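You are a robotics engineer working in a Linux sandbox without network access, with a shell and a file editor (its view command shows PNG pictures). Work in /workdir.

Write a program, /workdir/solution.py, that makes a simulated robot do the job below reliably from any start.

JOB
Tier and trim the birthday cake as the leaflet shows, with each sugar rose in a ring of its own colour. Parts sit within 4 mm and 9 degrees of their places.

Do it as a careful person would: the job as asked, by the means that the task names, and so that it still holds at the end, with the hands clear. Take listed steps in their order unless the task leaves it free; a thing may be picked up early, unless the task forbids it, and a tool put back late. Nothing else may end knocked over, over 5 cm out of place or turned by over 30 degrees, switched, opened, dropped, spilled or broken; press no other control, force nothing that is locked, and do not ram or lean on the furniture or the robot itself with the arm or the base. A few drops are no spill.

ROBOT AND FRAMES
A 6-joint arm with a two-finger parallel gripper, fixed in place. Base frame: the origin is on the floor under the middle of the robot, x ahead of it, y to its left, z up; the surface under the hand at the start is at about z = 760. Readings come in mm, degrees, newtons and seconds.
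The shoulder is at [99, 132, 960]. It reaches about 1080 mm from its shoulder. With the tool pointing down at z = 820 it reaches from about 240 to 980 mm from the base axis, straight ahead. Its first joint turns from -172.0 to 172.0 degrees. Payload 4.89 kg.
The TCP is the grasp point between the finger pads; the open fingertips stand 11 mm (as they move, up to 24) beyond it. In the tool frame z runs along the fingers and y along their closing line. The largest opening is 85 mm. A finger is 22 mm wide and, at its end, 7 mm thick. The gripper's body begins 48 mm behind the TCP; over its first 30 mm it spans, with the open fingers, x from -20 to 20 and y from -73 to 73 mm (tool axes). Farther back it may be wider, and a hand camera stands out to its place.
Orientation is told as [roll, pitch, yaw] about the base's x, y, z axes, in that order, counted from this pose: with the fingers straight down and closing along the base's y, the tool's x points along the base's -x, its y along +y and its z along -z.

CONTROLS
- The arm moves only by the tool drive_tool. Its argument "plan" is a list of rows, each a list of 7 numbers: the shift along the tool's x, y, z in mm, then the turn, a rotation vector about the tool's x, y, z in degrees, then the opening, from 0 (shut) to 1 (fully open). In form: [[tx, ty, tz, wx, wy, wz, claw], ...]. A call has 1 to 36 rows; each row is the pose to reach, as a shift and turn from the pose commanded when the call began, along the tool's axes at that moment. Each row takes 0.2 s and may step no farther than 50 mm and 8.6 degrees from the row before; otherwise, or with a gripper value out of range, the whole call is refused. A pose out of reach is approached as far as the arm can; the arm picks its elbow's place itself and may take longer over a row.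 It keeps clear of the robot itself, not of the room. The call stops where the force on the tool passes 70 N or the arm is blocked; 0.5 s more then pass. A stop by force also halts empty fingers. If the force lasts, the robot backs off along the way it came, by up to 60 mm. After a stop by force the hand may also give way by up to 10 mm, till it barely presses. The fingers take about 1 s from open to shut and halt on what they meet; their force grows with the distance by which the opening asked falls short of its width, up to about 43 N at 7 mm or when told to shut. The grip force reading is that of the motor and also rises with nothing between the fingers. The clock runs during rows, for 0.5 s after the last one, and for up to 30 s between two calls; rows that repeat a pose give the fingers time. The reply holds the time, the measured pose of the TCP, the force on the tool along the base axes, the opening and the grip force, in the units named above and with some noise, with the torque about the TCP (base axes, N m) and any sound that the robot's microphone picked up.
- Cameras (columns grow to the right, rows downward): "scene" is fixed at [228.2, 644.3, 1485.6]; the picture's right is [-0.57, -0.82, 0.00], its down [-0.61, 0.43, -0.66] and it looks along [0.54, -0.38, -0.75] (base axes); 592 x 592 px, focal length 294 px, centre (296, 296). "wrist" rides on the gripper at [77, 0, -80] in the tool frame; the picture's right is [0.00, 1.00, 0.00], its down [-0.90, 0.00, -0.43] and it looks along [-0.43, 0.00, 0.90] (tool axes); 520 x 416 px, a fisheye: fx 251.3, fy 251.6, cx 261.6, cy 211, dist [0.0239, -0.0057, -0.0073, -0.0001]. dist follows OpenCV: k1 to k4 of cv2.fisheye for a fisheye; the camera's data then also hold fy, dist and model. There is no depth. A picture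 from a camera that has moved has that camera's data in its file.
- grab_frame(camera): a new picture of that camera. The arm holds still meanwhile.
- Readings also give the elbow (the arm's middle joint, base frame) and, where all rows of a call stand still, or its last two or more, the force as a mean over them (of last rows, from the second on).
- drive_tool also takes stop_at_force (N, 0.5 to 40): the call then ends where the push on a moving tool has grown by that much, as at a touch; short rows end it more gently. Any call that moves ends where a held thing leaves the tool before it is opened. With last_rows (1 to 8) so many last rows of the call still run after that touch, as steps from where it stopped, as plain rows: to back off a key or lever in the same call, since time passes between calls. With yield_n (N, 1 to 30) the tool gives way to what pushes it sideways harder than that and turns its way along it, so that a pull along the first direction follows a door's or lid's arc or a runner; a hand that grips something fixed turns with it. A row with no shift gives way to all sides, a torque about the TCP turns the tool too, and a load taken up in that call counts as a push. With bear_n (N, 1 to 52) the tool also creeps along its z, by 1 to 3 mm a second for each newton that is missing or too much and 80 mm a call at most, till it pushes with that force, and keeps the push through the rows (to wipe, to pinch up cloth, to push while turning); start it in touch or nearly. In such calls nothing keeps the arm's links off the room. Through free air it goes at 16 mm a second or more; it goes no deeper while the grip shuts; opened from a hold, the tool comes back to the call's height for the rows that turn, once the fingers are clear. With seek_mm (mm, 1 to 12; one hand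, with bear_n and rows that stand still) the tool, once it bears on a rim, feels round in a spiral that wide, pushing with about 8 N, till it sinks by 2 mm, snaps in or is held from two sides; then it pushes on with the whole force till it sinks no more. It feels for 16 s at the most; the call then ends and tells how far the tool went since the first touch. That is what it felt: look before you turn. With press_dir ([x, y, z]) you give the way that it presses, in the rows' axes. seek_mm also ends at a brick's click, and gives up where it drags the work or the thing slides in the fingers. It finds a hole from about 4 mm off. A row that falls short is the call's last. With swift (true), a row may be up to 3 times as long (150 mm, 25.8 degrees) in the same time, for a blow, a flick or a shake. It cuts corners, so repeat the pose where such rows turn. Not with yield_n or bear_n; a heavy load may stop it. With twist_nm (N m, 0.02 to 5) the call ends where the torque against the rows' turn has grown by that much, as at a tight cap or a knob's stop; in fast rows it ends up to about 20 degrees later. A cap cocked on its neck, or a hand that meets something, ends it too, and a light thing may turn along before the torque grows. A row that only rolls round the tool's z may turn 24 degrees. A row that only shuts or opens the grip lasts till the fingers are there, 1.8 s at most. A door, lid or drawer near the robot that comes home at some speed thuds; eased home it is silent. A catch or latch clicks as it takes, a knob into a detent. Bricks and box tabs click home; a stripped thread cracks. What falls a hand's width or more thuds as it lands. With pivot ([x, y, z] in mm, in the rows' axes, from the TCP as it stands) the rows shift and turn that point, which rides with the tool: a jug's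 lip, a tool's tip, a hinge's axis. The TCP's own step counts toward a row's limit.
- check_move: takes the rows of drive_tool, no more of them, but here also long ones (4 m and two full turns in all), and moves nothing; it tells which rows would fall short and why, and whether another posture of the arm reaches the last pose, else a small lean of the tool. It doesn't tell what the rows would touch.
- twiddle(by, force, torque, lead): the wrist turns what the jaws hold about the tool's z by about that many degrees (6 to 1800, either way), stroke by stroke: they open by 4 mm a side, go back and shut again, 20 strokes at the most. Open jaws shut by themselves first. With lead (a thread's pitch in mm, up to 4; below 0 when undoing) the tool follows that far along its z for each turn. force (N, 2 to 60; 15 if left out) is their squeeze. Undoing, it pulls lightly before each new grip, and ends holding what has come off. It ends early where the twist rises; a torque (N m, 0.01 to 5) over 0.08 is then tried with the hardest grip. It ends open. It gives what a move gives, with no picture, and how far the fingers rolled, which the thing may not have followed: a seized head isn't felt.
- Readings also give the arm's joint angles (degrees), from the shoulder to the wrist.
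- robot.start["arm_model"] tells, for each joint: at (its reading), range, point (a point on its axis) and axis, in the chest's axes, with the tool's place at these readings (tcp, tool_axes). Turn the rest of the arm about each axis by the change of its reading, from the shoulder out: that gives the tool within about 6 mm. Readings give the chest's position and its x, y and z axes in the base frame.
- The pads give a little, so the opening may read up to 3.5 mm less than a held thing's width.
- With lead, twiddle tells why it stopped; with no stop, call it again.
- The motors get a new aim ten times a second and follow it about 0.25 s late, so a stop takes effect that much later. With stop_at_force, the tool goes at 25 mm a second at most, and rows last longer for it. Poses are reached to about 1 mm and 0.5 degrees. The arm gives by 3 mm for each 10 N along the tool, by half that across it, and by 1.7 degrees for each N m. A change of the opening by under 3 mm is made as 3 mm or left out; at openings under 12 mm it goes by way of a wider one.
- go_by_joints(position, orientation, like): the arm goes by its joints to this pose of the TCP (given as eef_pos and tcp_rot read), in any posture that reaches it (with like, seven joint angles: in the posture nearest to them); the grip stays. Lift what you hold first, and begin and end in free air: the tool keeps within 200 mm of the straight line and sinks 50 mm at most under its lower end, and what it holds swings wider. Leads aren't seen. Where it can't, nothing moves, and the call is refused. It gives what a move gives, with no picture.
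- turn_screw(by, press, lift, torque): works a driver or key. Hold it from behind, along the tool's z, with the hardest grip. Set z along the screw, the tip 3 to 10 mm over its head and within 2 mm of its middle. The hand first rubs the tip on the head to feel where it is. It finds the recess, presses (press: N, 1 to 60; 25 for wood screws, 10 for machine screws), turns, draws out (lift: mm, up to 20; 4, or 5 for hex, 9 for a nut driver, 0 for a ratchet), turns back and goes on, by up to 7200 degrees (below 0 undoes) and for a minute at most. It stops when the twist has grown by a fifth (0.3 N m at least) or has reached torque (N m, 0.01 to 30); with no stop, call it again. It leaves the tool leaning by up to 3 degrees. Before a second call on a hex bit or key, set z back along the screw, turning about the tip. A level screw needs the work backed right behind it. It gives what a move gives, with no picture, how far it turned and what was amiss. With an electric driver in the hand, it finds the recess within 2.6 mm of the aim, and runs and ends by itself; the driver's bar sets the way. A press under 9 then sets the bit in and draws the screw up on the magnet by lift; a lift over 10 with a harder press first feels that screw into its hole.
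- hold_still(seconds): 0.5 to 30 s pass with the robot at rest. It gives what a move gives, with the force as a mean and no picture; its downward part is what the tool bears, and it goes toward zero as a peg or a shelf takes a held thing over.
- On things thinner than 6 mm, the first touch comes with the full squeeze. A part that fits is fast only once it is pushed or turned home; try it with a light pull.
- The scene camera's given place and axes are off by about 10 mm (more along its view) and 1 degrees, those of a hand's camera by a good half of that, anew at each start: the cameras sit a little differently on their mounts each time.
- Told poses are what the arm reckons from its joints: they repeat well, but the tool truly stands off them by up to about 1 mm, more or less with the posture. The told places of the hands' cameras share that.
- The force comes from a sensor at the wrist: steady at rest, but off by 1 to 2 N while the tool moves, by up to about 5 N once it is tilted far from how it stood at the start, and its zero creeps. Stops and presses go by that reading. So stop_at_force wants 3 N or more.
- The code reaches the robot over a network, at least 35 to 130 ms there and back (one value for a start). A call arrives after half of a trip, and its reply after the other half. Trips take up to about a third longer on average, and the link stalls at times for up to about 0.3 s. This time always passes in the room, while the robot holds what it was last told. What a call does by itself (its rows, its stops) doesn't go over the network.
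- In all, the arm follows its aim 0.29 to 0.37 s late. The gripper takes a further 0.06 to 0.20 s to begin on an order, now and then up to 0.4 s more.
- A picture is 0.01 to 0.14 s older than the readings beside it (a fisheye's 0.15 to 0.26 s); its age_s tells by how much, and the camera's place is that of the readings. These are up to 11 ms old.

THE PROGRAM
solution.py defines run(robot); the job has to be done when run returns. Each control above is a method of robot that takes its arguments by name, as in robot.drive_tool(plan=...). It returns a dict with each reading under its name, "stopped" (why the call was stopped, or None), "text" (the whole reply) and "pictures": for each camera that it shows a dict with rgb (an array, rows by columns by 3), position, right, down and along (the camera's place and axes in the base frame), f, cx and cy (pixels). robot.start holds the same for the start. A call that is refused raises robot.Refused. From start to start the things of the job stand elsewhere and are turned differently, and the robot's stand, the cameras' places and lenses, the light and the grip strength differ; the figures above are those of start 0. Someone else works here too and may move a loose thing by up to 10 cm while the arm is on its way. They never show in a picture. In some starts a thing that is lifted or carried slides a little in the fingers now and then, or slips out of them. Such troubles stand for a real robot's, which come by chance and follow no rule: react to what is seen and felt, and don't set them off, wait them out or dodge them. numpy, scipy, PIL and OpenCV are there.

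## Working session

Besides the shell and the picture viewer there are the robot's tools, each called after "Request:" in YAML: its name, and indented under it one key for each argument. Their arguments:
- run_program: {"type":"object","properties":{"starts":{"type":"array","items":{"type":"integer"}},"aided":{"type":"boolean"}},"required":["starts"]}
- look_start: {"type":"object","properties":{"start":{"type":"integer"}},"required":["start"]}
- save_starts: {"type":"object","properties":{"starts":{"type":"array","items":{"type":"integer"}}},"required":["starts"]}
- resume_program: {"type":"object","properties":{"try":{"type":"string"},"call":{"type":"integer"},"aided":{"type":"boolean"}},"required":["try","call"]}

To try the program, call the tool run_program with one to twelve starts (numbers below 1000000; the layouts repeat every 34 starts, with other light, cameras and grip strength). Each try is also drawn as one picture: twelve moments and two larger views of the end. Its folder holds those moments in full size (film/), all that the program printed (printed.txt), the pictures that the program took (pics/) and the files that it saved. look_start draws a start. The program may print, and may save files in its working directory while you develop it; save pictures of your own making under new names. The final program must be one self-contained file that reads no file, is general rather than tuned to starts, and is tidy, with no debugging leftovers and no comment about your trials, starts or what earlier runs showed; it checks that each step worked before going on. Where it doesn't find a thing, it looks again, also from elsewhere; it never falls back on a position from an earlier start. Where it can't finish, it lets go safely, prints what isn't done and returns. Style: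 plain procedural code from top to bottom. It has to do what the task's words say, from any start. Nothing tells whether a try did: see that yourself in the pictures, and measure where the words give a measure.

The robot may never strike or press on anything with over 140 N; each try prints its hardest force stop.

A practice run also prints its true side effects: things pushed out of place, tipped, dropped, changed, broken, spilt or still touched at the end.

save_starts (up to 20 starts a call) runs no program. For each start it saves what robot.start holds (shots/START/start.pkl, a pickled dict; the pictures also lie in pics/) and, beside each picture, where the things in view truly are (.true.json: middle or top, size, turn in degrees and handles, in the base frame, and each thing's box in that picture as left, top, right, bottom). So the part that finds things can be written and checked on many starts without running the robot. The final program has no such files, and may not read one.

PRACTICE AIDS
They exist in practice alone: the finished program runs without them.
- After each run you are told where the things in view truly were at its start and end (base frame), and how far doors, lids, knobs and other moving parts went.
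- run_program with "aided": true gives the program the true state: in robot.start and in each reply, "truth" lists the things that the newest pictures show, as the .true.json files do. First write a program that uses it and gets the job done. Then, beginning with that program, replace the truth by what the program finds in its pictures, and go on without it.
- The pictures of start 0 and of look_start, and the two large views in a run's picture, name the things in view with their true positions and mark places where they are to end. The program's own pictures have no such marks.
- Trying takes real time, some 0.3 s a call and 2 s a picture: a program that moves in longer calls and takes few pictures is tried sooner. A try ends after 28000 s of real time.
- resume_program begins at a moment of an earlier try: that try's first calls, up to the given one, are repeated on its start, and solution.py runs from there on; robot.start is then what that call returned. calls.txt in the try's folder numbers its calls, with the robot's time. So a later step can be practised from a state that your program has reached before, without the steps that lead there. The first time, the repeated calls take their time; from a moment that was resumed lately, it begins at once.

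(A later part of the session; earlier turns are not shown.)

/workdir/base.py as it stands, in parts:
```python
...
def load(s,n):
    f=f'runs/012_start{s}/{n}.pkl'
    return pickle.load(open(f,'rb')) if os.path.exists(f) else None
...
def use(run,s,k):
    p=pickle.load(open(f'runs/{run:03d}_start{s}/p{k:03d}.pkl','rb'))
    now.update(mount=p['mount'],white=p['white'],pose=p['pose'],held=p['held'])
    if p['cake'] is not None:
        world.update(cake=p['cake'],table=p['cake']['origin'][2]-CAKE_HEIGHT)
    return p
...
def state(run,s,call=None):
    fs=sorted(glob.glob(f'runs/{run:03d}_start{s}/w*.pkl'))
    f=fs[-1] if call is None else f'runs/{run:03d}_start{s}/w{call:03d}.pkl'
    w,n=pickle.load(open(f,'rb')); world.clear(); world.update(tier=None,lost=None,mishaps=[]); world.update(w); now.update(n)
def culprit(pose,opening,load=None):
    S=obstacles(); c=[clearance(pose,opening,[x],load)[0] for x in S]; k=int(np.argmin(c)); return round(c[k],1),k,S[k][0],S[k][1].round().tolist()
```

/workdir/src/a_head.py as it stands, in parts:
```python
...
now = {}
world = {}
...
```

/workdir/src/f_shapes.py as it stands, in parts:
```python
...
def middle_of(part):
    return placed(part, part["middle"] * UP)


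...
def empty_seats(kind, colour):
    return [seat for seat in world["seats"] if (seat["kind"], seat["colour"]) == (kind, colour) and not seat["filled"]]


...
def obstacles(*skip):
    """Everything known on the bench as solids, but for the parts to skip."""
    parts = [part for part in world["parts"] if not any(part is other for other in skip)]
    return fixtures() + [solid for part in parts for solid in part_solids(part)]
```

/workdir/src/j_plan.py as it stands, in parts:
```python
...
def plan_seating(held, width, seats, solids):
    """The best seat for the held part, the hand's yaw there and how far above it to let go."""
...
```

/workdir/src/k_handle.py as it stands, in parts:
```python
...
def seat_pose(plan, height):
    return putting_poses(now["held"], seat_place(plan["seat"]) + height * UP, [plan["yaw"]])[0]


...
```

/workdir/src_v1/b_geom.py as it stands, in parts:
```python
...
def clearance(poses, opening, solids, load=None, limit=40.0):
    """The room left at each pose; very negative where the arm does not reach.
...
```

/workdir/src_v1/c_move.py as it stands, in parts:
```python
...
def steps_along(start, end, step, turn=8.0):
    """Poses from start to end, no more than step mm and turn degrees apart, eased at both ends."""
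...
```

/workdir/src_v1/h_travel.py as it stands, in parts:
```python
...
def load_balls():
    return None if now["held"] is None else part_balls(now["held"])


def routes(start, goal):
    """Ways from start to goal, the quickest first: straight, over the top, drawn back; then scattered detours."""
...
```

```bash
cd /workdir && cat base.py sm.py && ls runs | tail -5 && ls runs/025* | head -20
```

```text
import glob,pickle,os,sys,time
for _f in sorted(glob.glob('src/*.py')):
    exec(compile(open(_f).read(),_f,'exec'))
now.update(shoulder=np.array([60,0,960.]),mount=np.zeros(6),opening=85.,white=np.array([210.,203,192]))
np.set_printoptions(precision=1,suppress=True,linewidth=170)
STARTS=[1,2,5,6,9,11,13,15]
def load(s,n):
    f=f'runs/012_start{s}/{n}.pkl'
    return pickle.load(open(f,'rb')) if os.path.exists(f) else None
def tile(ims,cols,out):
    h=max(i.shape[0] for i in ims); w=max(i.shape[1] for i in ims)
    ims=[np.pad(i,((0,h-i.shape[0]+1),(0,w-i.shape[1]+1),(0,0))) for i in ims]
    while len(ims)%cols: ims.append(ims[0]*0)
    cv2.imwrite(out,np.vstack([np.hstack(ims[k:k+cols]) for k in range(0,len(ims),cols)])[:,:,::-1])
def crop(p,c,half=32,sc=3):
    u,v=project(p,np.array(c,float)); M=np.array([[sc,0,sc*(half-u)],[0,sc,sc*(half-v)]])
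    return cv2.warpAffine(p['rgb'],M,(2*half*sc,2*half*sc),flags=cv2.INTER_CUBIC),M
def setup(s):
    m,w,c=pickle.load(open('cals.pkl','rb'))[s]
    now.update(mount=m,white=w); world.clear(); world.update(cake=c,table=c['origin'][2]-CAKE_HEIGHT); return c['origin']
def truths(pics):
    T={}
    for p in pics:
        for t in p['truth']: T[tuple(t['centre'])]=t
    return list(T.values())
CH={'rose':-0.6,'bell':25.3,'candle':21.0,'pillar':3.5}
def compare(parts,T,quiet=False):
    used=set()
    for q in parts:
        c=placed(q,CH[q['kind']]*UP); d=[np.linalg.norm(c-t['centre']) for t in T]; k=int(np.argmin(d)); t=T[k]; used.add(k)
        tilt=angle_between(q['axes'][:,2],UP)
        if q['kind']=='candle' and d[k]>8: continue
        bad=q['kind'] not in t['name'] or d[k]>3 or abs(tilt-t['tilt'])>5
        if bad or not quiet: print('  ','BAD' if bad else '   ',q['kind'],q['colour'],t['name'].split()[1],c-t['centre'],'z',t['centre'][2],'tilt %.0f/%d m%.2f pin%.2f bm%.2f'%(tilt,t['tilt'],q['match'],q.get('pin',0),q.get('bm',0)))
    return used
def overlay(p,body,half=40,sc=4,extra=None):
    c=placed(body,body.get('middle',0)*UP); im,M=crop(p,c,half,sc); e=find_edges(p,body,3)
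    for r,uv in zip(e,project(p,placed(body,e[:,:3]))):
        cv2.circle(im,tuple(int(round(x)) for x in M@[*uv,1]),1,(0,255,0) if r[7]>.35 and abs(r[8])<1.6 else (255,0,0),-1)
    if 'kind' in body:
        uv=project(p,placed(body,-SHAPES[body['kind']]['tip']*UP)); cv2.circle(im,tuple(int(round(x)) for x in M@[*uv,1]),2,(0,0,255),-1)
    return im
def use(run,s,k):
    p=pickle.load(open(f'runs/{run:03d}_start{s}/p{k:03d}.pkl','rb'))
    now.update(mount=p['mount'],white=p['white'],pose=p['pose'],held=p['held'])
    if p['cake'] is not None:
        world.update(cake=p['cake'],table=p['cake']['origin'][2]-CAKE_HEIGHT)
    return p
def log(*a): pass
def state(run,s,call=None):
    fs=sorted(glob.glob(f'runs/{run:03d}_start{s}/w*.pkl'))
    f=fs[-1] if call is None else f'runs/{run:03d}_start{s}/w{call:03d}.pkl'
    w,n=pickle.load(open(f,'rb')); world.clear(); world.update(tier=None,lost=None,mishaps=[]); world.update(w); now.update(n)
def culprit(pose,opening,load=None):
    S=obstacles(); c=[clearance(pose,opening,[x],load)[0] for x in S]; k=int(np.argmin(c)); return round(c[k],1),k,S[k][0],S[k][1].round().tolist()
import sys,re,glob
# sm.py run : short digest of the logs
for d in sorted(glob.glob(f'runs/{int(sys.argv[1]):03d}_start*'),key=lambda d:int(d.split('start')[1])):
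    if len(sys.argv)>2 and d.split('start')[1] not in sys.argv[2:]: continue
    print('--',d); ref=None
    for l in open(d+'/log.txt'):
        l=l.rstrip(); w=l.split()
        if w[1]=='HAND' and 'off' in l:
            v=eval(re.search(r'\[.*?\]',l)[0]); a,b=map(float,re.search(r'tilt (\S+) (\S+)',l).groups())
            if w[2]=='gripped': ref=v
            if max(map(abs,v))>3 or abs(a-b)>5 or ref and max(abs(x-y) for x,y in zip(v,ref))>2.5: print(l[:110],ref)
        elif w[1] in('SETBACK','STOP','base') or w[1]=='insert' and 'False' in l or w[1]=='tier' and w[2]!='down': print(l[:200])
        elif w[1]=='squeeze': last=l
        elif w[1]=='tier': print(last[4:],'|',l[4:])
024_start120
025_start0
025_start10
025_start16
025_start4
runs/025_start0:
calls.txt
film
film.png
log.txt
p001.pkl
p002.pkl
p003.pkl
p004.pkl
p005.pkl
p006.pkl
p007.pkl
p008.pkl
p009.pkl
p010.pkl
p011.pkl
p012.pkl
p013.pkl
p014.pkl
p015.pkl
```

```bash
cd /workdir && grep -v "  pic\|insert\|locate\|slide\|HAND\|hover" runs/025_start10/log.txt | awk '/FORCED DROP pillar/{f=1} f' | cut -c1-190 | head -70
```

```text
757 FORCED DROP pillar
757 SETBACK the pillar slipped out
761 state 412 pillar pale
772 search [92.8, 374.3, 25.0] [[768.0, 472.0, 865.0], [853.0, 637.0, 775.0], [769.0, 528.0, 865.0], [770.0, 583.0, 865.0]]
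772 state 418 pillar pale
801 SETBACK there is no room to grip the pillar
801 state 426 pillar pale
811 == pillar pale [97.9, 204.2, 56.2] [0.0, 0.0, 1.0] 0.63 None grip [75.0, 20.0] 23.3 20.0 12.0 True
823 grip 22.8 20.2 [-0.3, -0.0, 0.3]
826 seat [702.2, 297.7, 899.4, 75.0, 20.0] 1.5
872 seated [-0.5, -1.7, 1.6] 0.68
872 state 462 pillar pale
879 == pillar pale [98.3, 315.4, 56.4] [0.0, 0.0, 1.0] 0.83 None grip [15.0, 20.0] 23.3 20.0 7.98 True
891 grip 22.8 20.2 [0.3, 0.1, 0.3]
894 seat [636.1, 299.6, 899.4, 15.0, 20.4] 1.5
942 seated [-1.4, -0.7, 1.5] 0.58
942 state 498 pillar pale
949 == pillar pale [97.8, 260.1, 56.1] [0.0, 0.0, 1.0] 0.7 None grip [-30.0, 20.0] 23.3 20.0 12.0 True
960 grip 23.6 20.3 [-0.6, -0.4, 0.0]
966 FORCED DROP pillar
966 SETBACK the pillar slipped out
966 state 515 pillar pale
980 search [85.2, 271.2, 25.0] [[853.0, 637.0, 772.0], [874.0, 491.0, 773.0], [761.0, 425.0, 772.0]]
980 state 521 pillar pale
998 SETBACK there is no room to grip the pillar
998 state 529 pillar pale
1026 SETBACK the pillar is not where it was
1026 state 538 pillar pale
1054 SETBACK the pillar is not where it was
1054 state 547 pillar pale
1079 == pillar pale [139.3, 368.3, 34.8] [0.9, 0.01, -0.45] 0.73 None grip [180.6, -35.0] 23.3 -151.47 4.33 False
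1101 grip 23.2 20.4 [0.3, -0.5, 0.6]
1104 lay [621.3, -326.5, 783.5, 75.0, -61.2] 0.0
1104 STOP call 565 stopped in row 12: the force on the tool passed its limit at 70 N (the readings are from after the stop); the commanded pose is now the measured one [775.8, 331.2, 837.9]
1107 SETBACK a move ended early (stopped in row 12: the force on the tool passed its limit at 70 N (the readings are from after the stop); the commanded pose is now the measured one)
1110 lay [621.3, -326.5, 783.5, 75.0, -61.2] 0.0
1126 state 572 pillar pale
1138 == pillar pale [-38.5, -558.3, 15.9] [-0.27, -0.96, 0.01] 0.75 None grip [-105.8, -70.0] 23.3 19.27 5.78 True
1155 grip 22.8 20.4 [0.1, 0.4, 0.0]
1158 seat [639.7, 242.5, 897.1, -105.0, 19.3] 1.5
1164 base doubted
1170 seat [608.3, 206.5, 897.1, 0.0, 19.3] 1.5
1210 seated [-1.2, 1.0, 1.0] 0.55
1210 state 614 pillar pale
1234 SETBACK the pillar is not where it was
1234 state 624 pillar pale
1234 SETBACK there is no place to look from
1234 state 625 pillar pale
1234 SETBACK there is no place to look from
1234 state 626 pillar pale
1234 SETBACK there is no place to look from
1234 state 627 pillar pale
1234 SETBACK there is no place to look from
1234 state 628 pillar pale
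1234 SETBACK there is no place to look from
1234 state 629 pillar pale
1234 SETBACK there is no place to look from
1234 state 630 pillar pale
1234 SETBACK there is no place to look from
1234 state 631 pillar pale
1234 SETBACK there is no place to look from
1234 state 632 pillar pale
1234 SETBACK there is no place to look from
1234 state 633 pillar pale
1234 SETBACK there is no place to look from
1234 state 634 pillar pale
1234 SETBACK there is no place to look from
```

View /workdir/runs/025_start10/film.png

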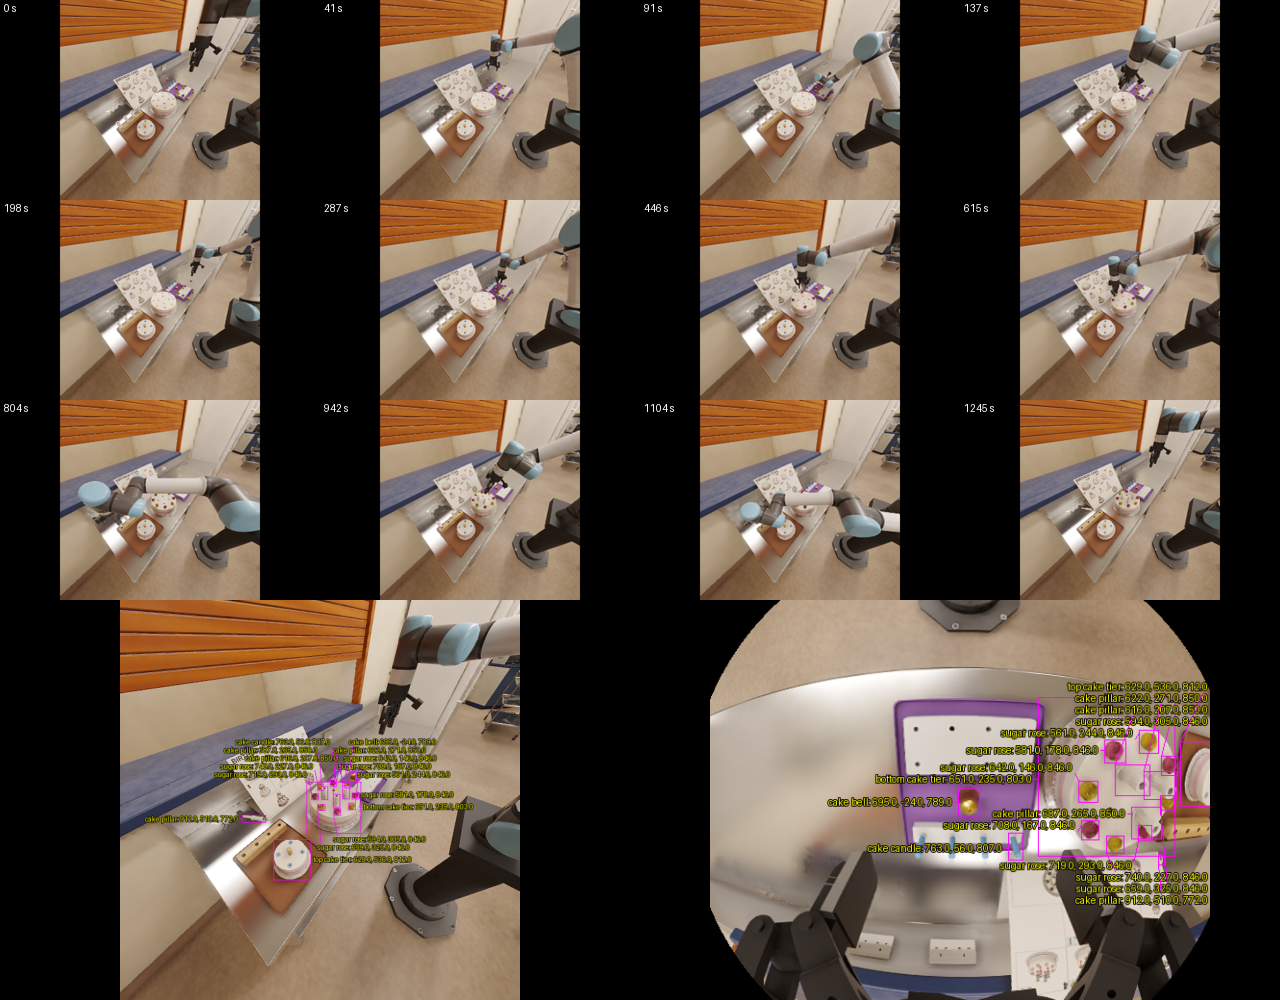

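```bash
cd /workdir && sed -n '560,570p' runs/025_start10/calls.txt | cut -c1-400; awk '$1>=1079 && $1<=1126' runs/025_start10/log.txt | cut -c1-200; ls runs/025_start10/film
```

```text
560 1098.5 s drive_tool
561 1100.9 s drive_tool
562 1101.0 s grab_frame
563 1104.0 s drive_tool
564 1104.1 s grab_frame
565 1107.2 s drive_tool
566 1107.3 s grab_frame
567 1110.3 s drive_tool
568 1117.6 s drive_tool
569 1117.7 s grab_frame
570 1122.5 s drive_tool
1079   pic 173 [798.0, 637.0, 928.0, 0.0, 28.0]
1079 == pillar pale [139.3, 368.3, 34.8] [0.9, 0.01, -0.45] 0.73 None grip [180.6, -35.0] 23.3 -151.47 4.33 False
1092   pic 174 [846.0, 636.0, 838.0, 181.0, -35.0]
1101 grip 23.2 20.4 [0.3, -0.5, 0.6]
1101   pic 175 [847.0, 636.0, 789.0, 181.0, -35.0]
1101 HAND gripped pillar tool off [0.4, -0.4, -2.1] tilt 116.47 116 w 23.2 20.4
1104   pic 176 [847.0, 636.0, 838.0, 181.0, -35.0]
1104 HAND lifted pillar tool off [0.3, -0.1, -2.3] tilt 116.47 116 w 23.2 20.2
1104 lay [621.3, -326.5, 783.5, 75.0, -61.2] 0.0
1104 STOP call 565 stopped in row 12: the force on the tool passed its limit at 70 N (the readings are from after the stop); the commanded pose is now the measured one [775.8, 331.2, 837.9]
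1107 SETBACK a move ended early (stopped in row 12: the force on the tool passed its limit at 70 N (the readings are from after the stop); the commanded pose is now the measured one)
1107   pic 177 [776.0, 331.0, 838.0, 147.0, -43.0]
1107 HAND setback pillar tool off [0.6, -0.7, -1.8] tilt 108.07 108 w 23.2 20.6
1110 lay [621.3, -326.5, 783.5, 75.0, -61.2] 0.0
1118   pic 178 [624.0, -327.0, 813.0, 75.0, -61.0]
1118 HAND laying pillar tool off [0.6, -0.8, -1.0] tilt 89.77 90 w 23.2 20.7
1126 state 572 pillar pale
00_0s.png
01_41s.png
02_91s.png
03_137s.png
04_198s.png
05_287s.png
06_446s.png
07_615s.png
08_804s.png
09_942s.png
10_1104s.png
11_1245s.png
```

```bash
cd /workdir && cat > a1.py <<'E'
from base import *
state(25,10,547)
p=use(25,10,176); print(now['pose'], clearance(now['pose'],23,obstacles()))
state(25,10,624); print(now['pose'],world['lost'],[(q['kind'],middle_of(q).round(),q['axes'][:,2].round(2),round(q['match'],2)) for q in world['parts'] if q['kind']=='pillar'], world['middle'])
print(culprit(now['pose'],85))
E
python a1.py; awk '$1>=1210 && $1<=1234' runs/025_start10/log.txt | cut -c1-200 | head -20; grep -v "  pic\|insert\|locate\|slide\|HAND\|hover" runs/025_start4/log.txt | awk '/FORCED DROP pillar/{f=1} f' | cut -c1-170 | head -50
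```

```text
[847.1 636.2 837.6 180.5 -34.7] [-1000.]
[840.3 483.1 871.2  14.9  16. ] None [('pillar', array([949., 526., 765.]), array([ 0.9,  0.4, -0.2]), np.float32(0.56))] [670.5 267.8 758.9]
(np.float64(28.5), 4, 'box', [985.0, 268.0, 851.0])
1210   pic 189 [612.0, 233.0, 987.0, -15.0, 23.0]
1210 locate cake [-0.0, -0.1, 0.0] 0.96
1210 seated [-1.2, 1.0, 1.0] 0.55
1210 state 614 pillar pale
1214   pic 190 [851.0, 497.0, 892.0, -15.0, 28.0]
1219   pic 191 [831.0, 450.0, 879.0, -135.0, -12.0]
1229   pic 192 [826.0, 446.0, 909.0, 45.0, 16.0]
1234   pic 193 [840.0, 483.0, 871.0, 15.0, 16.0]
1234 SETBACK the pillar is not where it was
1234   pic 194 [840.0, 483.0, 871.0, 15.0, 16.0]
1234 state 624 pillar pale
1234 SETBACK there is no place to look from
1234   pic 195 [840.0, 483.0, 871.0, 15.0, 16.0]
1234 state 625 pillar pale
1234 SETBACK there is no place to look from
1234   pic 196 [840.0, 483.0, 871.0, 15.0, 16.0]
1234 state 626 pillar pale
1234 SETBACK there is no place to look from
1234   pic 197 [840.0, 483.0, 871.0, 15.0, 16.0]
1234 state 627 pillar pale
628 FORCED DROP pillar
628 SETBACK the pillar slipped out
632 state 365 pillar pale
647 search [101.6, 318.3, 25.0] [[805.0, 674.0, 867.0], [814.0, 627.0, 866.0], [804.0, 562.0, 867.0], [803.0, 506.0, 866.0]]
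647 state 371 pillar pale
656 == pillar pale [99.5, 371.5, 56.3] [0.0, 0.0, 1.0] 0.89 None grip [75.0, 30.0] 23.3 30.0 5.12 True
670 grip 22.9 39.0 [0.6, 0.1, -0.0]
673 seat [736.9, 331.2, 899.8, 75.0, 30.0] 1.5
719 seated [-0.9, -1.1, 0.5] 0.81
719 state 407 pillar pale
725 == pillar pale [98.0, 203.8, 56.1] [0.0, 0.0, 1.0] 0.79 None grip [15.0, 20.0] 23.3 20.0 12.0 True
737 grip 22.9 38.4 [0.4, -0.2, 0.4]
740 seat [670.6, 334.0, 900.9, 15.0, 20.4] 1.5
785 seated [-1.2, -0.6, 0.4] 0.58
785 state 443 pillar pale
792 == pillar pale [108.2, 324.4, 55.7] [0.0, 0.0, 1.0] 0.88 None grip [60.0, 20.0] 23.3 20.0 12.0 True
803 grip 23.2 38.4 [-0.2, -0.1, 0.2]
809 FORCED DROP pillar
809 SETBACK the pillar slipped out
813 state 461 pillar pale
829 search [109.6, 321.0, 25.0] [[804.0, 562.0, 867.0]]
829 state 468 pillar pale
838 == pillar pale [98.6, 259.5, 56.4] [0.0, 0.0, 1.0] 0.81 None grip [90.0, 20.0] 23.3 20.0 12.0 True
849 grip 23.6 39.0 [0.4, -0.1, 0.3]
852 seat [672.4, 267.1, 900.7, 90.0, 19.7] 1.5
900 seated [0.2, -1.4, 1.9] 0.61
900 state 504 pillar pale
910 search [0.0, -0.0, 112.0] []
929 search [-90.0, -150.0, 25.0] []
948 search [120.0, -150.0, 25.0] []
964 search [-90.0, 150.0, 25.0] []
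981 search [120.0, 150.0, 25.0] []
999 search [-90.0, -340.0, 25.0] []
1014 search [120.0, -340.0, 25.0] []
1029 search [-90.0, 340.0, 25.0] []
1047 search [120.0, 340.0, 25.0] []
1062 search [-90.0, -560.0, 25.0] []
1075 search [120.0, -560.0, 25.0] []
1075 SETBACK a pillar is not to be found
1075 state 571 pillar pale
1086 search [120.0, -560.0, 25.0] []
1098 search [-90.0, -560.0, 25.0] []
1110 search [120.0, -340.0, 25.0] []
1125 search [-90.0, -340.0, 25.0] []
1140 search [120.0, -150.0, 25.0] []
1159 search [-90.0, -150.0, 25.0] []
1178 search [0.0, -0.0, 112.0] []
1195 search [120.0, 150.0, 25.0] [[798.0, 349.0, 855.0], [780.0, 431.0, 872.0]]
1195 state 619 pillar pale
```

```bash
cd /workdir && grep -v "  pic\|insert\|locate\|slide\|HAND\|hover\| grip \| seat \| state " runs/025_start0/log.txt | awk '/FORCED DROP/{f=1} f' | cut -c1-170 | head -60; grep "==\|SETBACK" runs/025_start0/log.txt | cut -c1-150 | tail -45
```

```text
601 FORCED DROP pillar
601 SETBACK the pillar slipped out
627 search [103.0, 370.2, 25.0] [[767.0, 543.0, 868.0], [652.0, 715.0, 781.0], [767.0, 599.0, 867.0], [768.0, 655.0, 868.0]]
663 lay [584.2, -221.0, 786.7, 0.0, 2.0] 5.0
713 SETBACK there is no clear way
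713 lay [575.6, -235.3, 789.1, -165.0, -50.2] 0.0
806 seated [0.2, 1.2, 1.6] 0.58
875 seated [-1.1, 0.7, 0.9] 0.66
901 FORCED DROP pillar
901 SETBACK the pillar slipped out
914 search [102.1, 259.0, 25.0] [[658.0, 599.0, 780.0], [768.0, 655.0, 868.0]]
947 lay [587.4, -220.8, 787.7, 0.0, -17.4] 2.5
1037 seated [0.3, 0.7, 2.7] 0.29
1042 seated [-1.0, -0.7, 0.3] 0.45
1112 seated [0.8, -1.1, 1.3] 0.58
1133 squeeze 13.3 [5.6, 5.3, 5.4] 14.0
1154 tier down True 0.9
1164 tier [-0.3, 0.2, -0.3]
1190 FORCED DROP bell
1190 SETBACK the bell slipped out
1204 search [204.9, -363.4, 25.0] [[877.0, 30.0, 776.0]]
1268 lay [679.6, -207.3, 784.1, 15.0, -60.0] 5.0
1329 lay [675.2, -294.7, 784.0, 30.0, -60.0] 5.0
1436 lay [743.6, -270.3, 783.4, 75.0, -59.9] 5.0
1494 lay [704.1, -265.8, 784.4, -120.0, -60.1] 5.0
1558 lay [708.2, -257.8, 789.3, 60.0, -1.8] 0.0
1619 lay [708.5, -257.9, 789.4, 60.0, -2.4] 0.0
1681 lay [708.0, -258.4, 789.5, 60.0, -2.5] 0.0
1742 lay [708.4, -257.9, 789.3, 60.0, -1.8] 0.0
1803 lay [707.9, -258.6, 789.4, 60.0, -1.7] 0.0
1864 lay [708.1, -257.9, 788.8, 60.0, -2.4] 0.0
1926 lay [708.3, -258.0, 789.2, 60.0, -1.9] 0.0
68 == rose pink [-144.0, -320.6, 13.2] [-1.0, -0.03, 0.01] 0.82 0.83 grip [-178.5, -25.0] 27.2 64.5 2.9 True
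93 SETBACK there is no clear way
114 == rose pink [-39.7, -557.8, 12.2] [-0.98, -0.19, -0.0] 0.74 0.68 grip [-169.0, -60.0] 27.2 30.13 5.21 True
175 == rose pink [24.9, -300.3, 23.8] [0.0, 0.0, 1.0] 0.94 0.06 grip [-75.0, 0.0] 27.2 0.0 10.1 True
235 == rose pink [-97.3, -208.5, 29.4] [0.0, 0.0, 1.0] 0.93 0.32 grip [-150.0, 0.0] 27.2 0.0 5.09 True
291 == rose pink [-42.4, -263.0, 29.4] [0.0, 0.0, 1.0] 0.94 0.25 grip [-75.0, 0.0] 27.2 0.0 5.07 True
349 == rose yellow [-43.0, -317.2, 28.5] [0.0, 0.0, 1.0] 0.94 0.18 grip [0.0, 0.0] 27.2 0.0 4.21 True
405 == rose yellow [-98.4, -370.3, 28.4] [0.0, 0.0, 1.0] 0.94 0.21 grip [15.0, 0.0] 27.2 0.0 4.15 True
462 == rose yellow [-41.7, -208.9, 28.2] [0.0, 0.0, 1.0] 0.93 0.28 grip [30.0, 0.0] 27.2 0.0 3.93 True
518 == rose yellow [27.3, -372.2, 22.3] [0.0, 0.0, 1.0] 0.92 0.04 grip [45.0, 0.0] 27.2 0.0 12.0 True
578 == pillar pale [99.0, 371.9, 56.3] [0.0, 0.0, 1.0] 0.88 None grip [15.0, 30.0] 23.3 30.0 5.58 True
601 SETBACK the pillar slipped out
645 == pillar pale [31.3, 374.0, 32.7] [-0.97, 0.05, -0.22] 0.84 None grip [-3.0, 15.0] 23.3 -87.95 4.96 False
694 == pillar pale [-39.9, -560.6, 11.8] [-1.0, -0.0, -0.0] 0.72 None grip [-179.9, -50.0] 23.3 40.09 4.0 True
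713 SETBACK there is no clear way
736 == pillar pale [-40.8, -560.2, 11.9] [-0.97, -0.26, -0.0] 0.7 None grip [-165.2, -65.0] 23.3 25.08 4.36 True
813 == pillar pale [96.9, 204.1, 56.0] [0.0, 0.0, 1.0] 0.79 None grip [-45.0, 20.0] 23.3 20.0 10.36 True
882 == pillar pale [97.7, 260.0, 55.9] [0.0, 0.0, 1.0] 0.85 None grip [-15.0, 20.0] 23.3 20.0 7.76 True
901 SETBACK the pillar slipped out
928 == pillar pale [36.1, 258.4, 32.5] [-0.95, 0.01, -0.3] 0.86 None grip [-0.7, 0.0] 23.3 -107.38 7.57 False
975 == pillar pale [-38.4, -551.1, 15.9] [-1.0, -0.0, 0.01] 0.75 None grip [-179.7, -50.0] 23.3 39.45 4.78 True
1049 == pillar pale [98.3, 315.9, 56.3] [0.0, 0.0, 1.0] 0.83 None grip [75.0, 20.0] 23.3 20.0 12.0 True
1120 == tier white [-114.3, 293.2, 68.2] [0.0, -0.0, 1.0] 0.94 None grip [128.6, 0.0] 16.0 -0.32 12.0 True
1172 == bell brass [194.6, -364.4, -0.6] [0.0, 0.0, 1.0] 0.87 None grip [-90.0, 0.0] 28.4 0.0 11.52 True
1190 SETBACK the bell slipped out
1220 SETBACK there is no room to grip the bell
1251 == candle blue [92.0, -318.7, 25.0] [0.0, 0.0, 1.0] 0.9 None grip [-15.0, 30.0] 10.8 30.0 9.95 False
1313 == candle blue [91.9, -264.9, 25.4] [0.0, 0.0, 1.0] 0.9 None grip [0.0, 30.0] 10.8 30.0 12.0 False
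1390 SETBACK there is no room to grip the bell
1421 == candle blue [91.0, -372.5, 24.7] [0.0, 0.0, 1.0] 0.96 None grip [105.0, 30.0] 10.8 30.0 12.0 False
1478 == candle blue [93.0, -210.8, 24.9] [0.0, 0.0, 1.0] 0.96 None grip [-30.0, 30.0] 10.8 30.0 12.0 False
1538 == candle blue [62.3, -560.4, 8.2] [-0.5, -0.86, -0.03] 0.73 None grip [59.8, 0.0] 10.8 -91.77 3.58 False
1602 == candle blue [59.3, -559.5, 8.8] [-0.5, -0.87, -0.04] 0.71 None grip [60.1, 0.0] 10.8 -92.47 3.64 False
1663 == candle blue [59.1, -560.3, 8.8] [-0.5, -0.86, -0.04] 0.71 None grip [59.8, 0.0] 10.8 -92.29 3.71 False
1725 == candle blue [60.0, -559.6, 8.9] [-0.51, -0.86, -0.03] 0.71 None grip [59.1, 0.0] 10.8 -91.77 4.26 False
1785 == candle blue [60.1, -559.8, 9.0] [-0.51, -0.86, -0.03] 0.71 None grip [59.6, 0.0] 10.8 -91.75 4.37 False
1847 == candle blue [59.6, -559.9, 9.0] [-0.5, -0.87, -0.04] 0.71 None grip [60.1, 0.0] 10.8 -92.37 3.88 False
1909 == candle blue [59.8, -559.6, 8.8] [-0.51, -0.86, -0.04] 0.72 None grip [59.6, 0.0] 10.8 -92.01 3.92 False
```

```bash
cd /workdir && awk '$1>=60 && $1<=100' runs/025_start0/log.txt | cut -c1-200; awk '$1>=694 && $1<=716' runs/025_start0/log.txt | cut -c1-200; python - <<'E'
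import pickle
s=pickle.load(open('/workdir/shots/'+sorted(__import__('os').listdir('/workdir/shots'))[0]+'/start.pkl','rb'))
for j in s['arm_model']['joints'] if isinstance(s['arm_model'],dict) and 'joints' in s['arm_model'] else [s['arm_model']]: print(j)
E
```

```text
63   pic 15 [485.0, 11.0, 872.0, 15.0, 16.0]
68   pic 16 [517.0, -13.0, 872.0, 90.0, 16.0]
68 == rose pink [-144.0, -320.6, 13.2] [-1.0, -0.03, 0.01] 0.82 0.83 grip [-178.5, -25.0] 27.2 64.5 2.9 True
82   pic 17 [504.0, 18.0, 839.0, -178.0, -25.0]
82 hover 0.89 [np.float32(1.0)] [0.1, 0.3, -0.3]
90 grip 27.2 41.9 [0.2, -0.1, 0.2]
90   pic 18 [504.0, 18.0, 789.0, -178.0, -25.0]
90 HAND gripped rose tool off [-0.2, 0.8, -1.1] tilt 89.5 94 w 27.2 41.9
93   pic 19 [504.0, 18.0, 839.0, -178.0, -25.0]
93 HAND lifted rose tool off [0.3, 0.9, -1.0] tilt 89.1 94 w 27.2 41.1
93 SETBACK there is no clear way
93   pic 20 [504.0, 18.0, 839.0, -178.0, -25.0]
93 HAND setback rose tool off [0.3, 0.9, -1.0] tilt 89.1 94 w 27.2 41.1
93 lay [608.7, -226.4, 790.6, -165.0, -25.7] 0.0
97   pic 21 [608.0, -226.0, 820.0, -165.0, -26.0]
97 HAND laying rose tool off [-0.2, 1.2, -0.5] tilt 90.0 95 w 27.2 41.5
694   pic 113 [611.0, -213.0, 874.0, -165.0, 16.0]
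694 == pillar pale [-39.9, -560.6, 11.8] [-1.0, -0.0, -0.0] 0.72 None grip [-179.9, -50.0] 23.3 40.09 4.0 True
702   pic 114 [574.0, -221.0, 838.0, -180.0, -50.0]
710 grip 23.2 42.3 [0.1, -0.2, 0.2]
710   pic 115 [574.0, -222.0, 788.0, -180.0, -50.0]
710 HAND gripped pillar tool off [-1.7, 0.4, -0.5] tilt 90.09 90 w 23.2 42.3
713   pic 116 [574.0, -221.0, 838.0, -180.0, -50.0]
713 HAND lifted pillar tool off [-2.3, 0.9, 0.1] tilt 90.09 90 w 23.2 41.3
713 seat [648.7, 383.2, 904.4, -135.0, 39.8] 1.5
713 SETBACK there is no clear way
713   pic 117 [574.0, -221.0, 838.0, -180.0, -50.0]
713 HAND setback pillar tool off [-2.3, 0.9, 0.1] tilt 90.09 90 w 23.2 41.3
713 lay [575.6, -235.3, 789.1, -165.0, -50.2] 0.0
716   pic 118 [575.0, -236.0, 819.0, -165.0, -50.0]
716 HAND laying pillar tool off [-2.2, 0.7, -0.1] tilt 89.99 90 w 23.2 41.7
{'at': [-16.31, 11.49, 0.0, 91.67, 103.18, 89.99, -16.43], 'range': [[-170.0, 170.0], [-95.0, 112.0], [0.0, 0.0], [2.0, 164.0], [-66.0, 273.0], [-170.0, 170.0], [-175.0, 175.0]], 'point': [[60.0, 0.0, 0.0], [98.8, 132.4, 0.0], [98.8, 132.4, 0.0], [143.2, -17.1, 416.5], [509.6, -124.3, 327.2], [545.3, -2.4, 327.2], [641.3, -30.4, 227.3]], 'axis': [[0.0, 0.0, 1.0], [0.2808, 0.9598, 0.0], [0.0, 0.0, 0.0], [0.2808, 0.9598, 0.0], [-0.2808, -0.9598, 0.0], [-0.9598, 0.2808, -0.0004], [0.0004, 0.0, -1.0]], 'slides': [False, False, False, False, False, False, False], 'tcp': [641.3, -30.4, 85.2], 'tool_axes': [[-1.0, -0.0021, -0.0004], [-0.0022, 1.0, 0.0], [0.0004, 0.0, -1.0]]}
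```

```bash
cd /workdir && cat > a2.py <<'E'
from base import *
fs=sorted(glob.glob('runs/025_start4/p*.pkl'))
seen={}
for f in fs:
    p=pickle.load(open(f,'rb'))
    if p['t']>805:
        for t in p['truth'] or []:
            if 'pillar' in t['name']: seen.setdefault((tuple(np.round(t['centre'])),t['tilt']),[]).append(int(f[-7:-4]))
for k,v in seen.items(): print(k,len(v),v[:40])
E
python a2.py; tail -5 runs/025_start4/printed.txt
```

```text
((np.float64(738.0), np.float64(335.0), np.float64(850.0)), 0) 72 [131, 132, 133, 134, 135, 136, 137, 138, 139, 140, 141, 142, 143, 144, 145, 146, 147, 148, 149, 150, 151, 152, 153, 154, 155, 156, 157, 158, 159, 160, 161, 162, 163, 164, 165, 166, 167, 168, 169, 170]
((np.float64(809.0), np.float64(622.0), np.float64(868.0)), 8) 1 [131]
((np.float64(804.0), np.float64(563.0), np.float64(819.0)), 0) 8 [131, 132, 133, 134, 135, 136, 137, 138]
((np.float64(673.0), np.float64(335.0), np.float64(850.0)), 0) 72 [131, 132, 133, 134, 135, 136, 137, 138, 139, 140, 141, 142, 143, 144, 145, 146, 147, 148, 149, 150, 151, 152, 153, 154, 155, 156, 157, 158, 159, 160, 161, 162, 163, 164, 165, 166, 167, 168, 169, 170]
((np.float64(1040.0), np.float64(439.0), np.float64(775.0)), 93) 71 [132, 133, 134, 135, 136, 137, 138, 139, 140, 141, 142, 143, 144, 145, 146, 147, 148, 149, 150, 151, 152, 153, 154, 155, 156, 157, 158, 159, 160, 161, 162, 163, 164, 165, 166, 167, 168, 169, 170, 171]
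((np.float64(804.0), np.float64(563.0), np.float64(820.0)), 0) 1 [139]
((np.float64(803.0), np.float64(563.0), np.float64(869.0)), 0) 1 [140]
((np.float64(671.0), np.float64(271.0), np.float64(970.0)), 0) 1 [141]
((np.float64(672.0), np.float64(271.0), np.float64(850.0)), 0) 61 [142, 143, 144, 145, 146, 147, 148, 149, 150, 151, 152, 153, 154, 155, 156, 157, 158, 159, 160, 161, 162, 163, 164, 165, 166, 167, 168, 169, 170, 171, 172, 173, 174, 175, 176, 177, 178, 179, 180, 181]
    ~~~~~~~~~~^^^^^^^^^^^^^^^^^^^^^^^^^^^^^^^^^^^^^^^^^^^^^
  File "solution.py", line 1047, in find_parts
    for height in [56] + anywhere * [51] if floor == table else range(0, 50, 7):
                         ~~~~~~~~~^~~~~~
TypeError: can't multiply sequence by non-int of type 'numpy.bool'
```

```bash
cd /workdir && grep "state" runs/025_start0/log.txt | awk '$1>660 && $1<720'; cat > a3.py <<'E'
from base import *
import glob
state(25,0,int(sys.argv[1]))
world['parts']=[q for q in world['parts'] if not(q['kind']=='pillar' and q['origin'][1]<0)]
p=use(25,0,116); now['width']=23.2; now['opening']=15
start=now['pose']; seats=empty_seats('pillar','pale')
plan=plan_seating(now['held'],23.3,seats,obstacles()); goal=seat_pose(plan,49+31)
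print(start,goal,clearance([start,goal],23.2,obstacles(),load_balls()))
for r in routes(start,goal)[:30]:
    poses=np.vstack([steps_along(a,b,12.,4.) for a,b in zip([start]+r,r)])
    room=clearance(poses,23.2,obstacles(),load_balls(),21.)
    print(len(poses),room.min().round(),room.argmin(),(room<-500).sum(),end=' | ')
E
python a3.py $(grep "state" runs/025_start0/log.txt | awk '$1>660 && $1<700{print $3}' | tail -1)
```

```text
682 state 370 pillar pale
[ 573.6 -221.1  838.2 -179.9  -50.3] [ 648.7  383.2  984.4 -135.    39.8] [   40. -1000.]
55 -1000.0 54 1 | 56 -1000.0 55 1 | 56 -1000.0 54 2 | 56 -1000.0 54 2 | 56 -1000.0 54 2 | 56 -1000.0 54 2 | 57 -1000.0 53 4 | 59 -1000.0 58 1 | 59 -1000.0 58 1 | 59 -1000.0 58 1 | 59 -1000.0 58 1 | 59 -1000.0 58 1 | 60 -1000.0 59 1 | 57 -1000.0 55 2 | 62 -1000.0 61 1 | 62 -1000.0 61 1 | 62 -1000.0 61 1 | 60 -1000.0 58 2 | 64 -1000.0 63 1 | 64 -1000.0 63 1 | 65 -1000.0 64 1 | 65 -1000.0 53 12 | 65 -1000.0 64 1 | 63 -1000.0 61 2 | 60 -1000.0 58 2 | 63 -1000.0 62 1 | 63 -1000.0 62 1 | 63 -1000.0 62 1 | 63 -1000.0 62 1 | 64 -1000.0 63 1 | 
```

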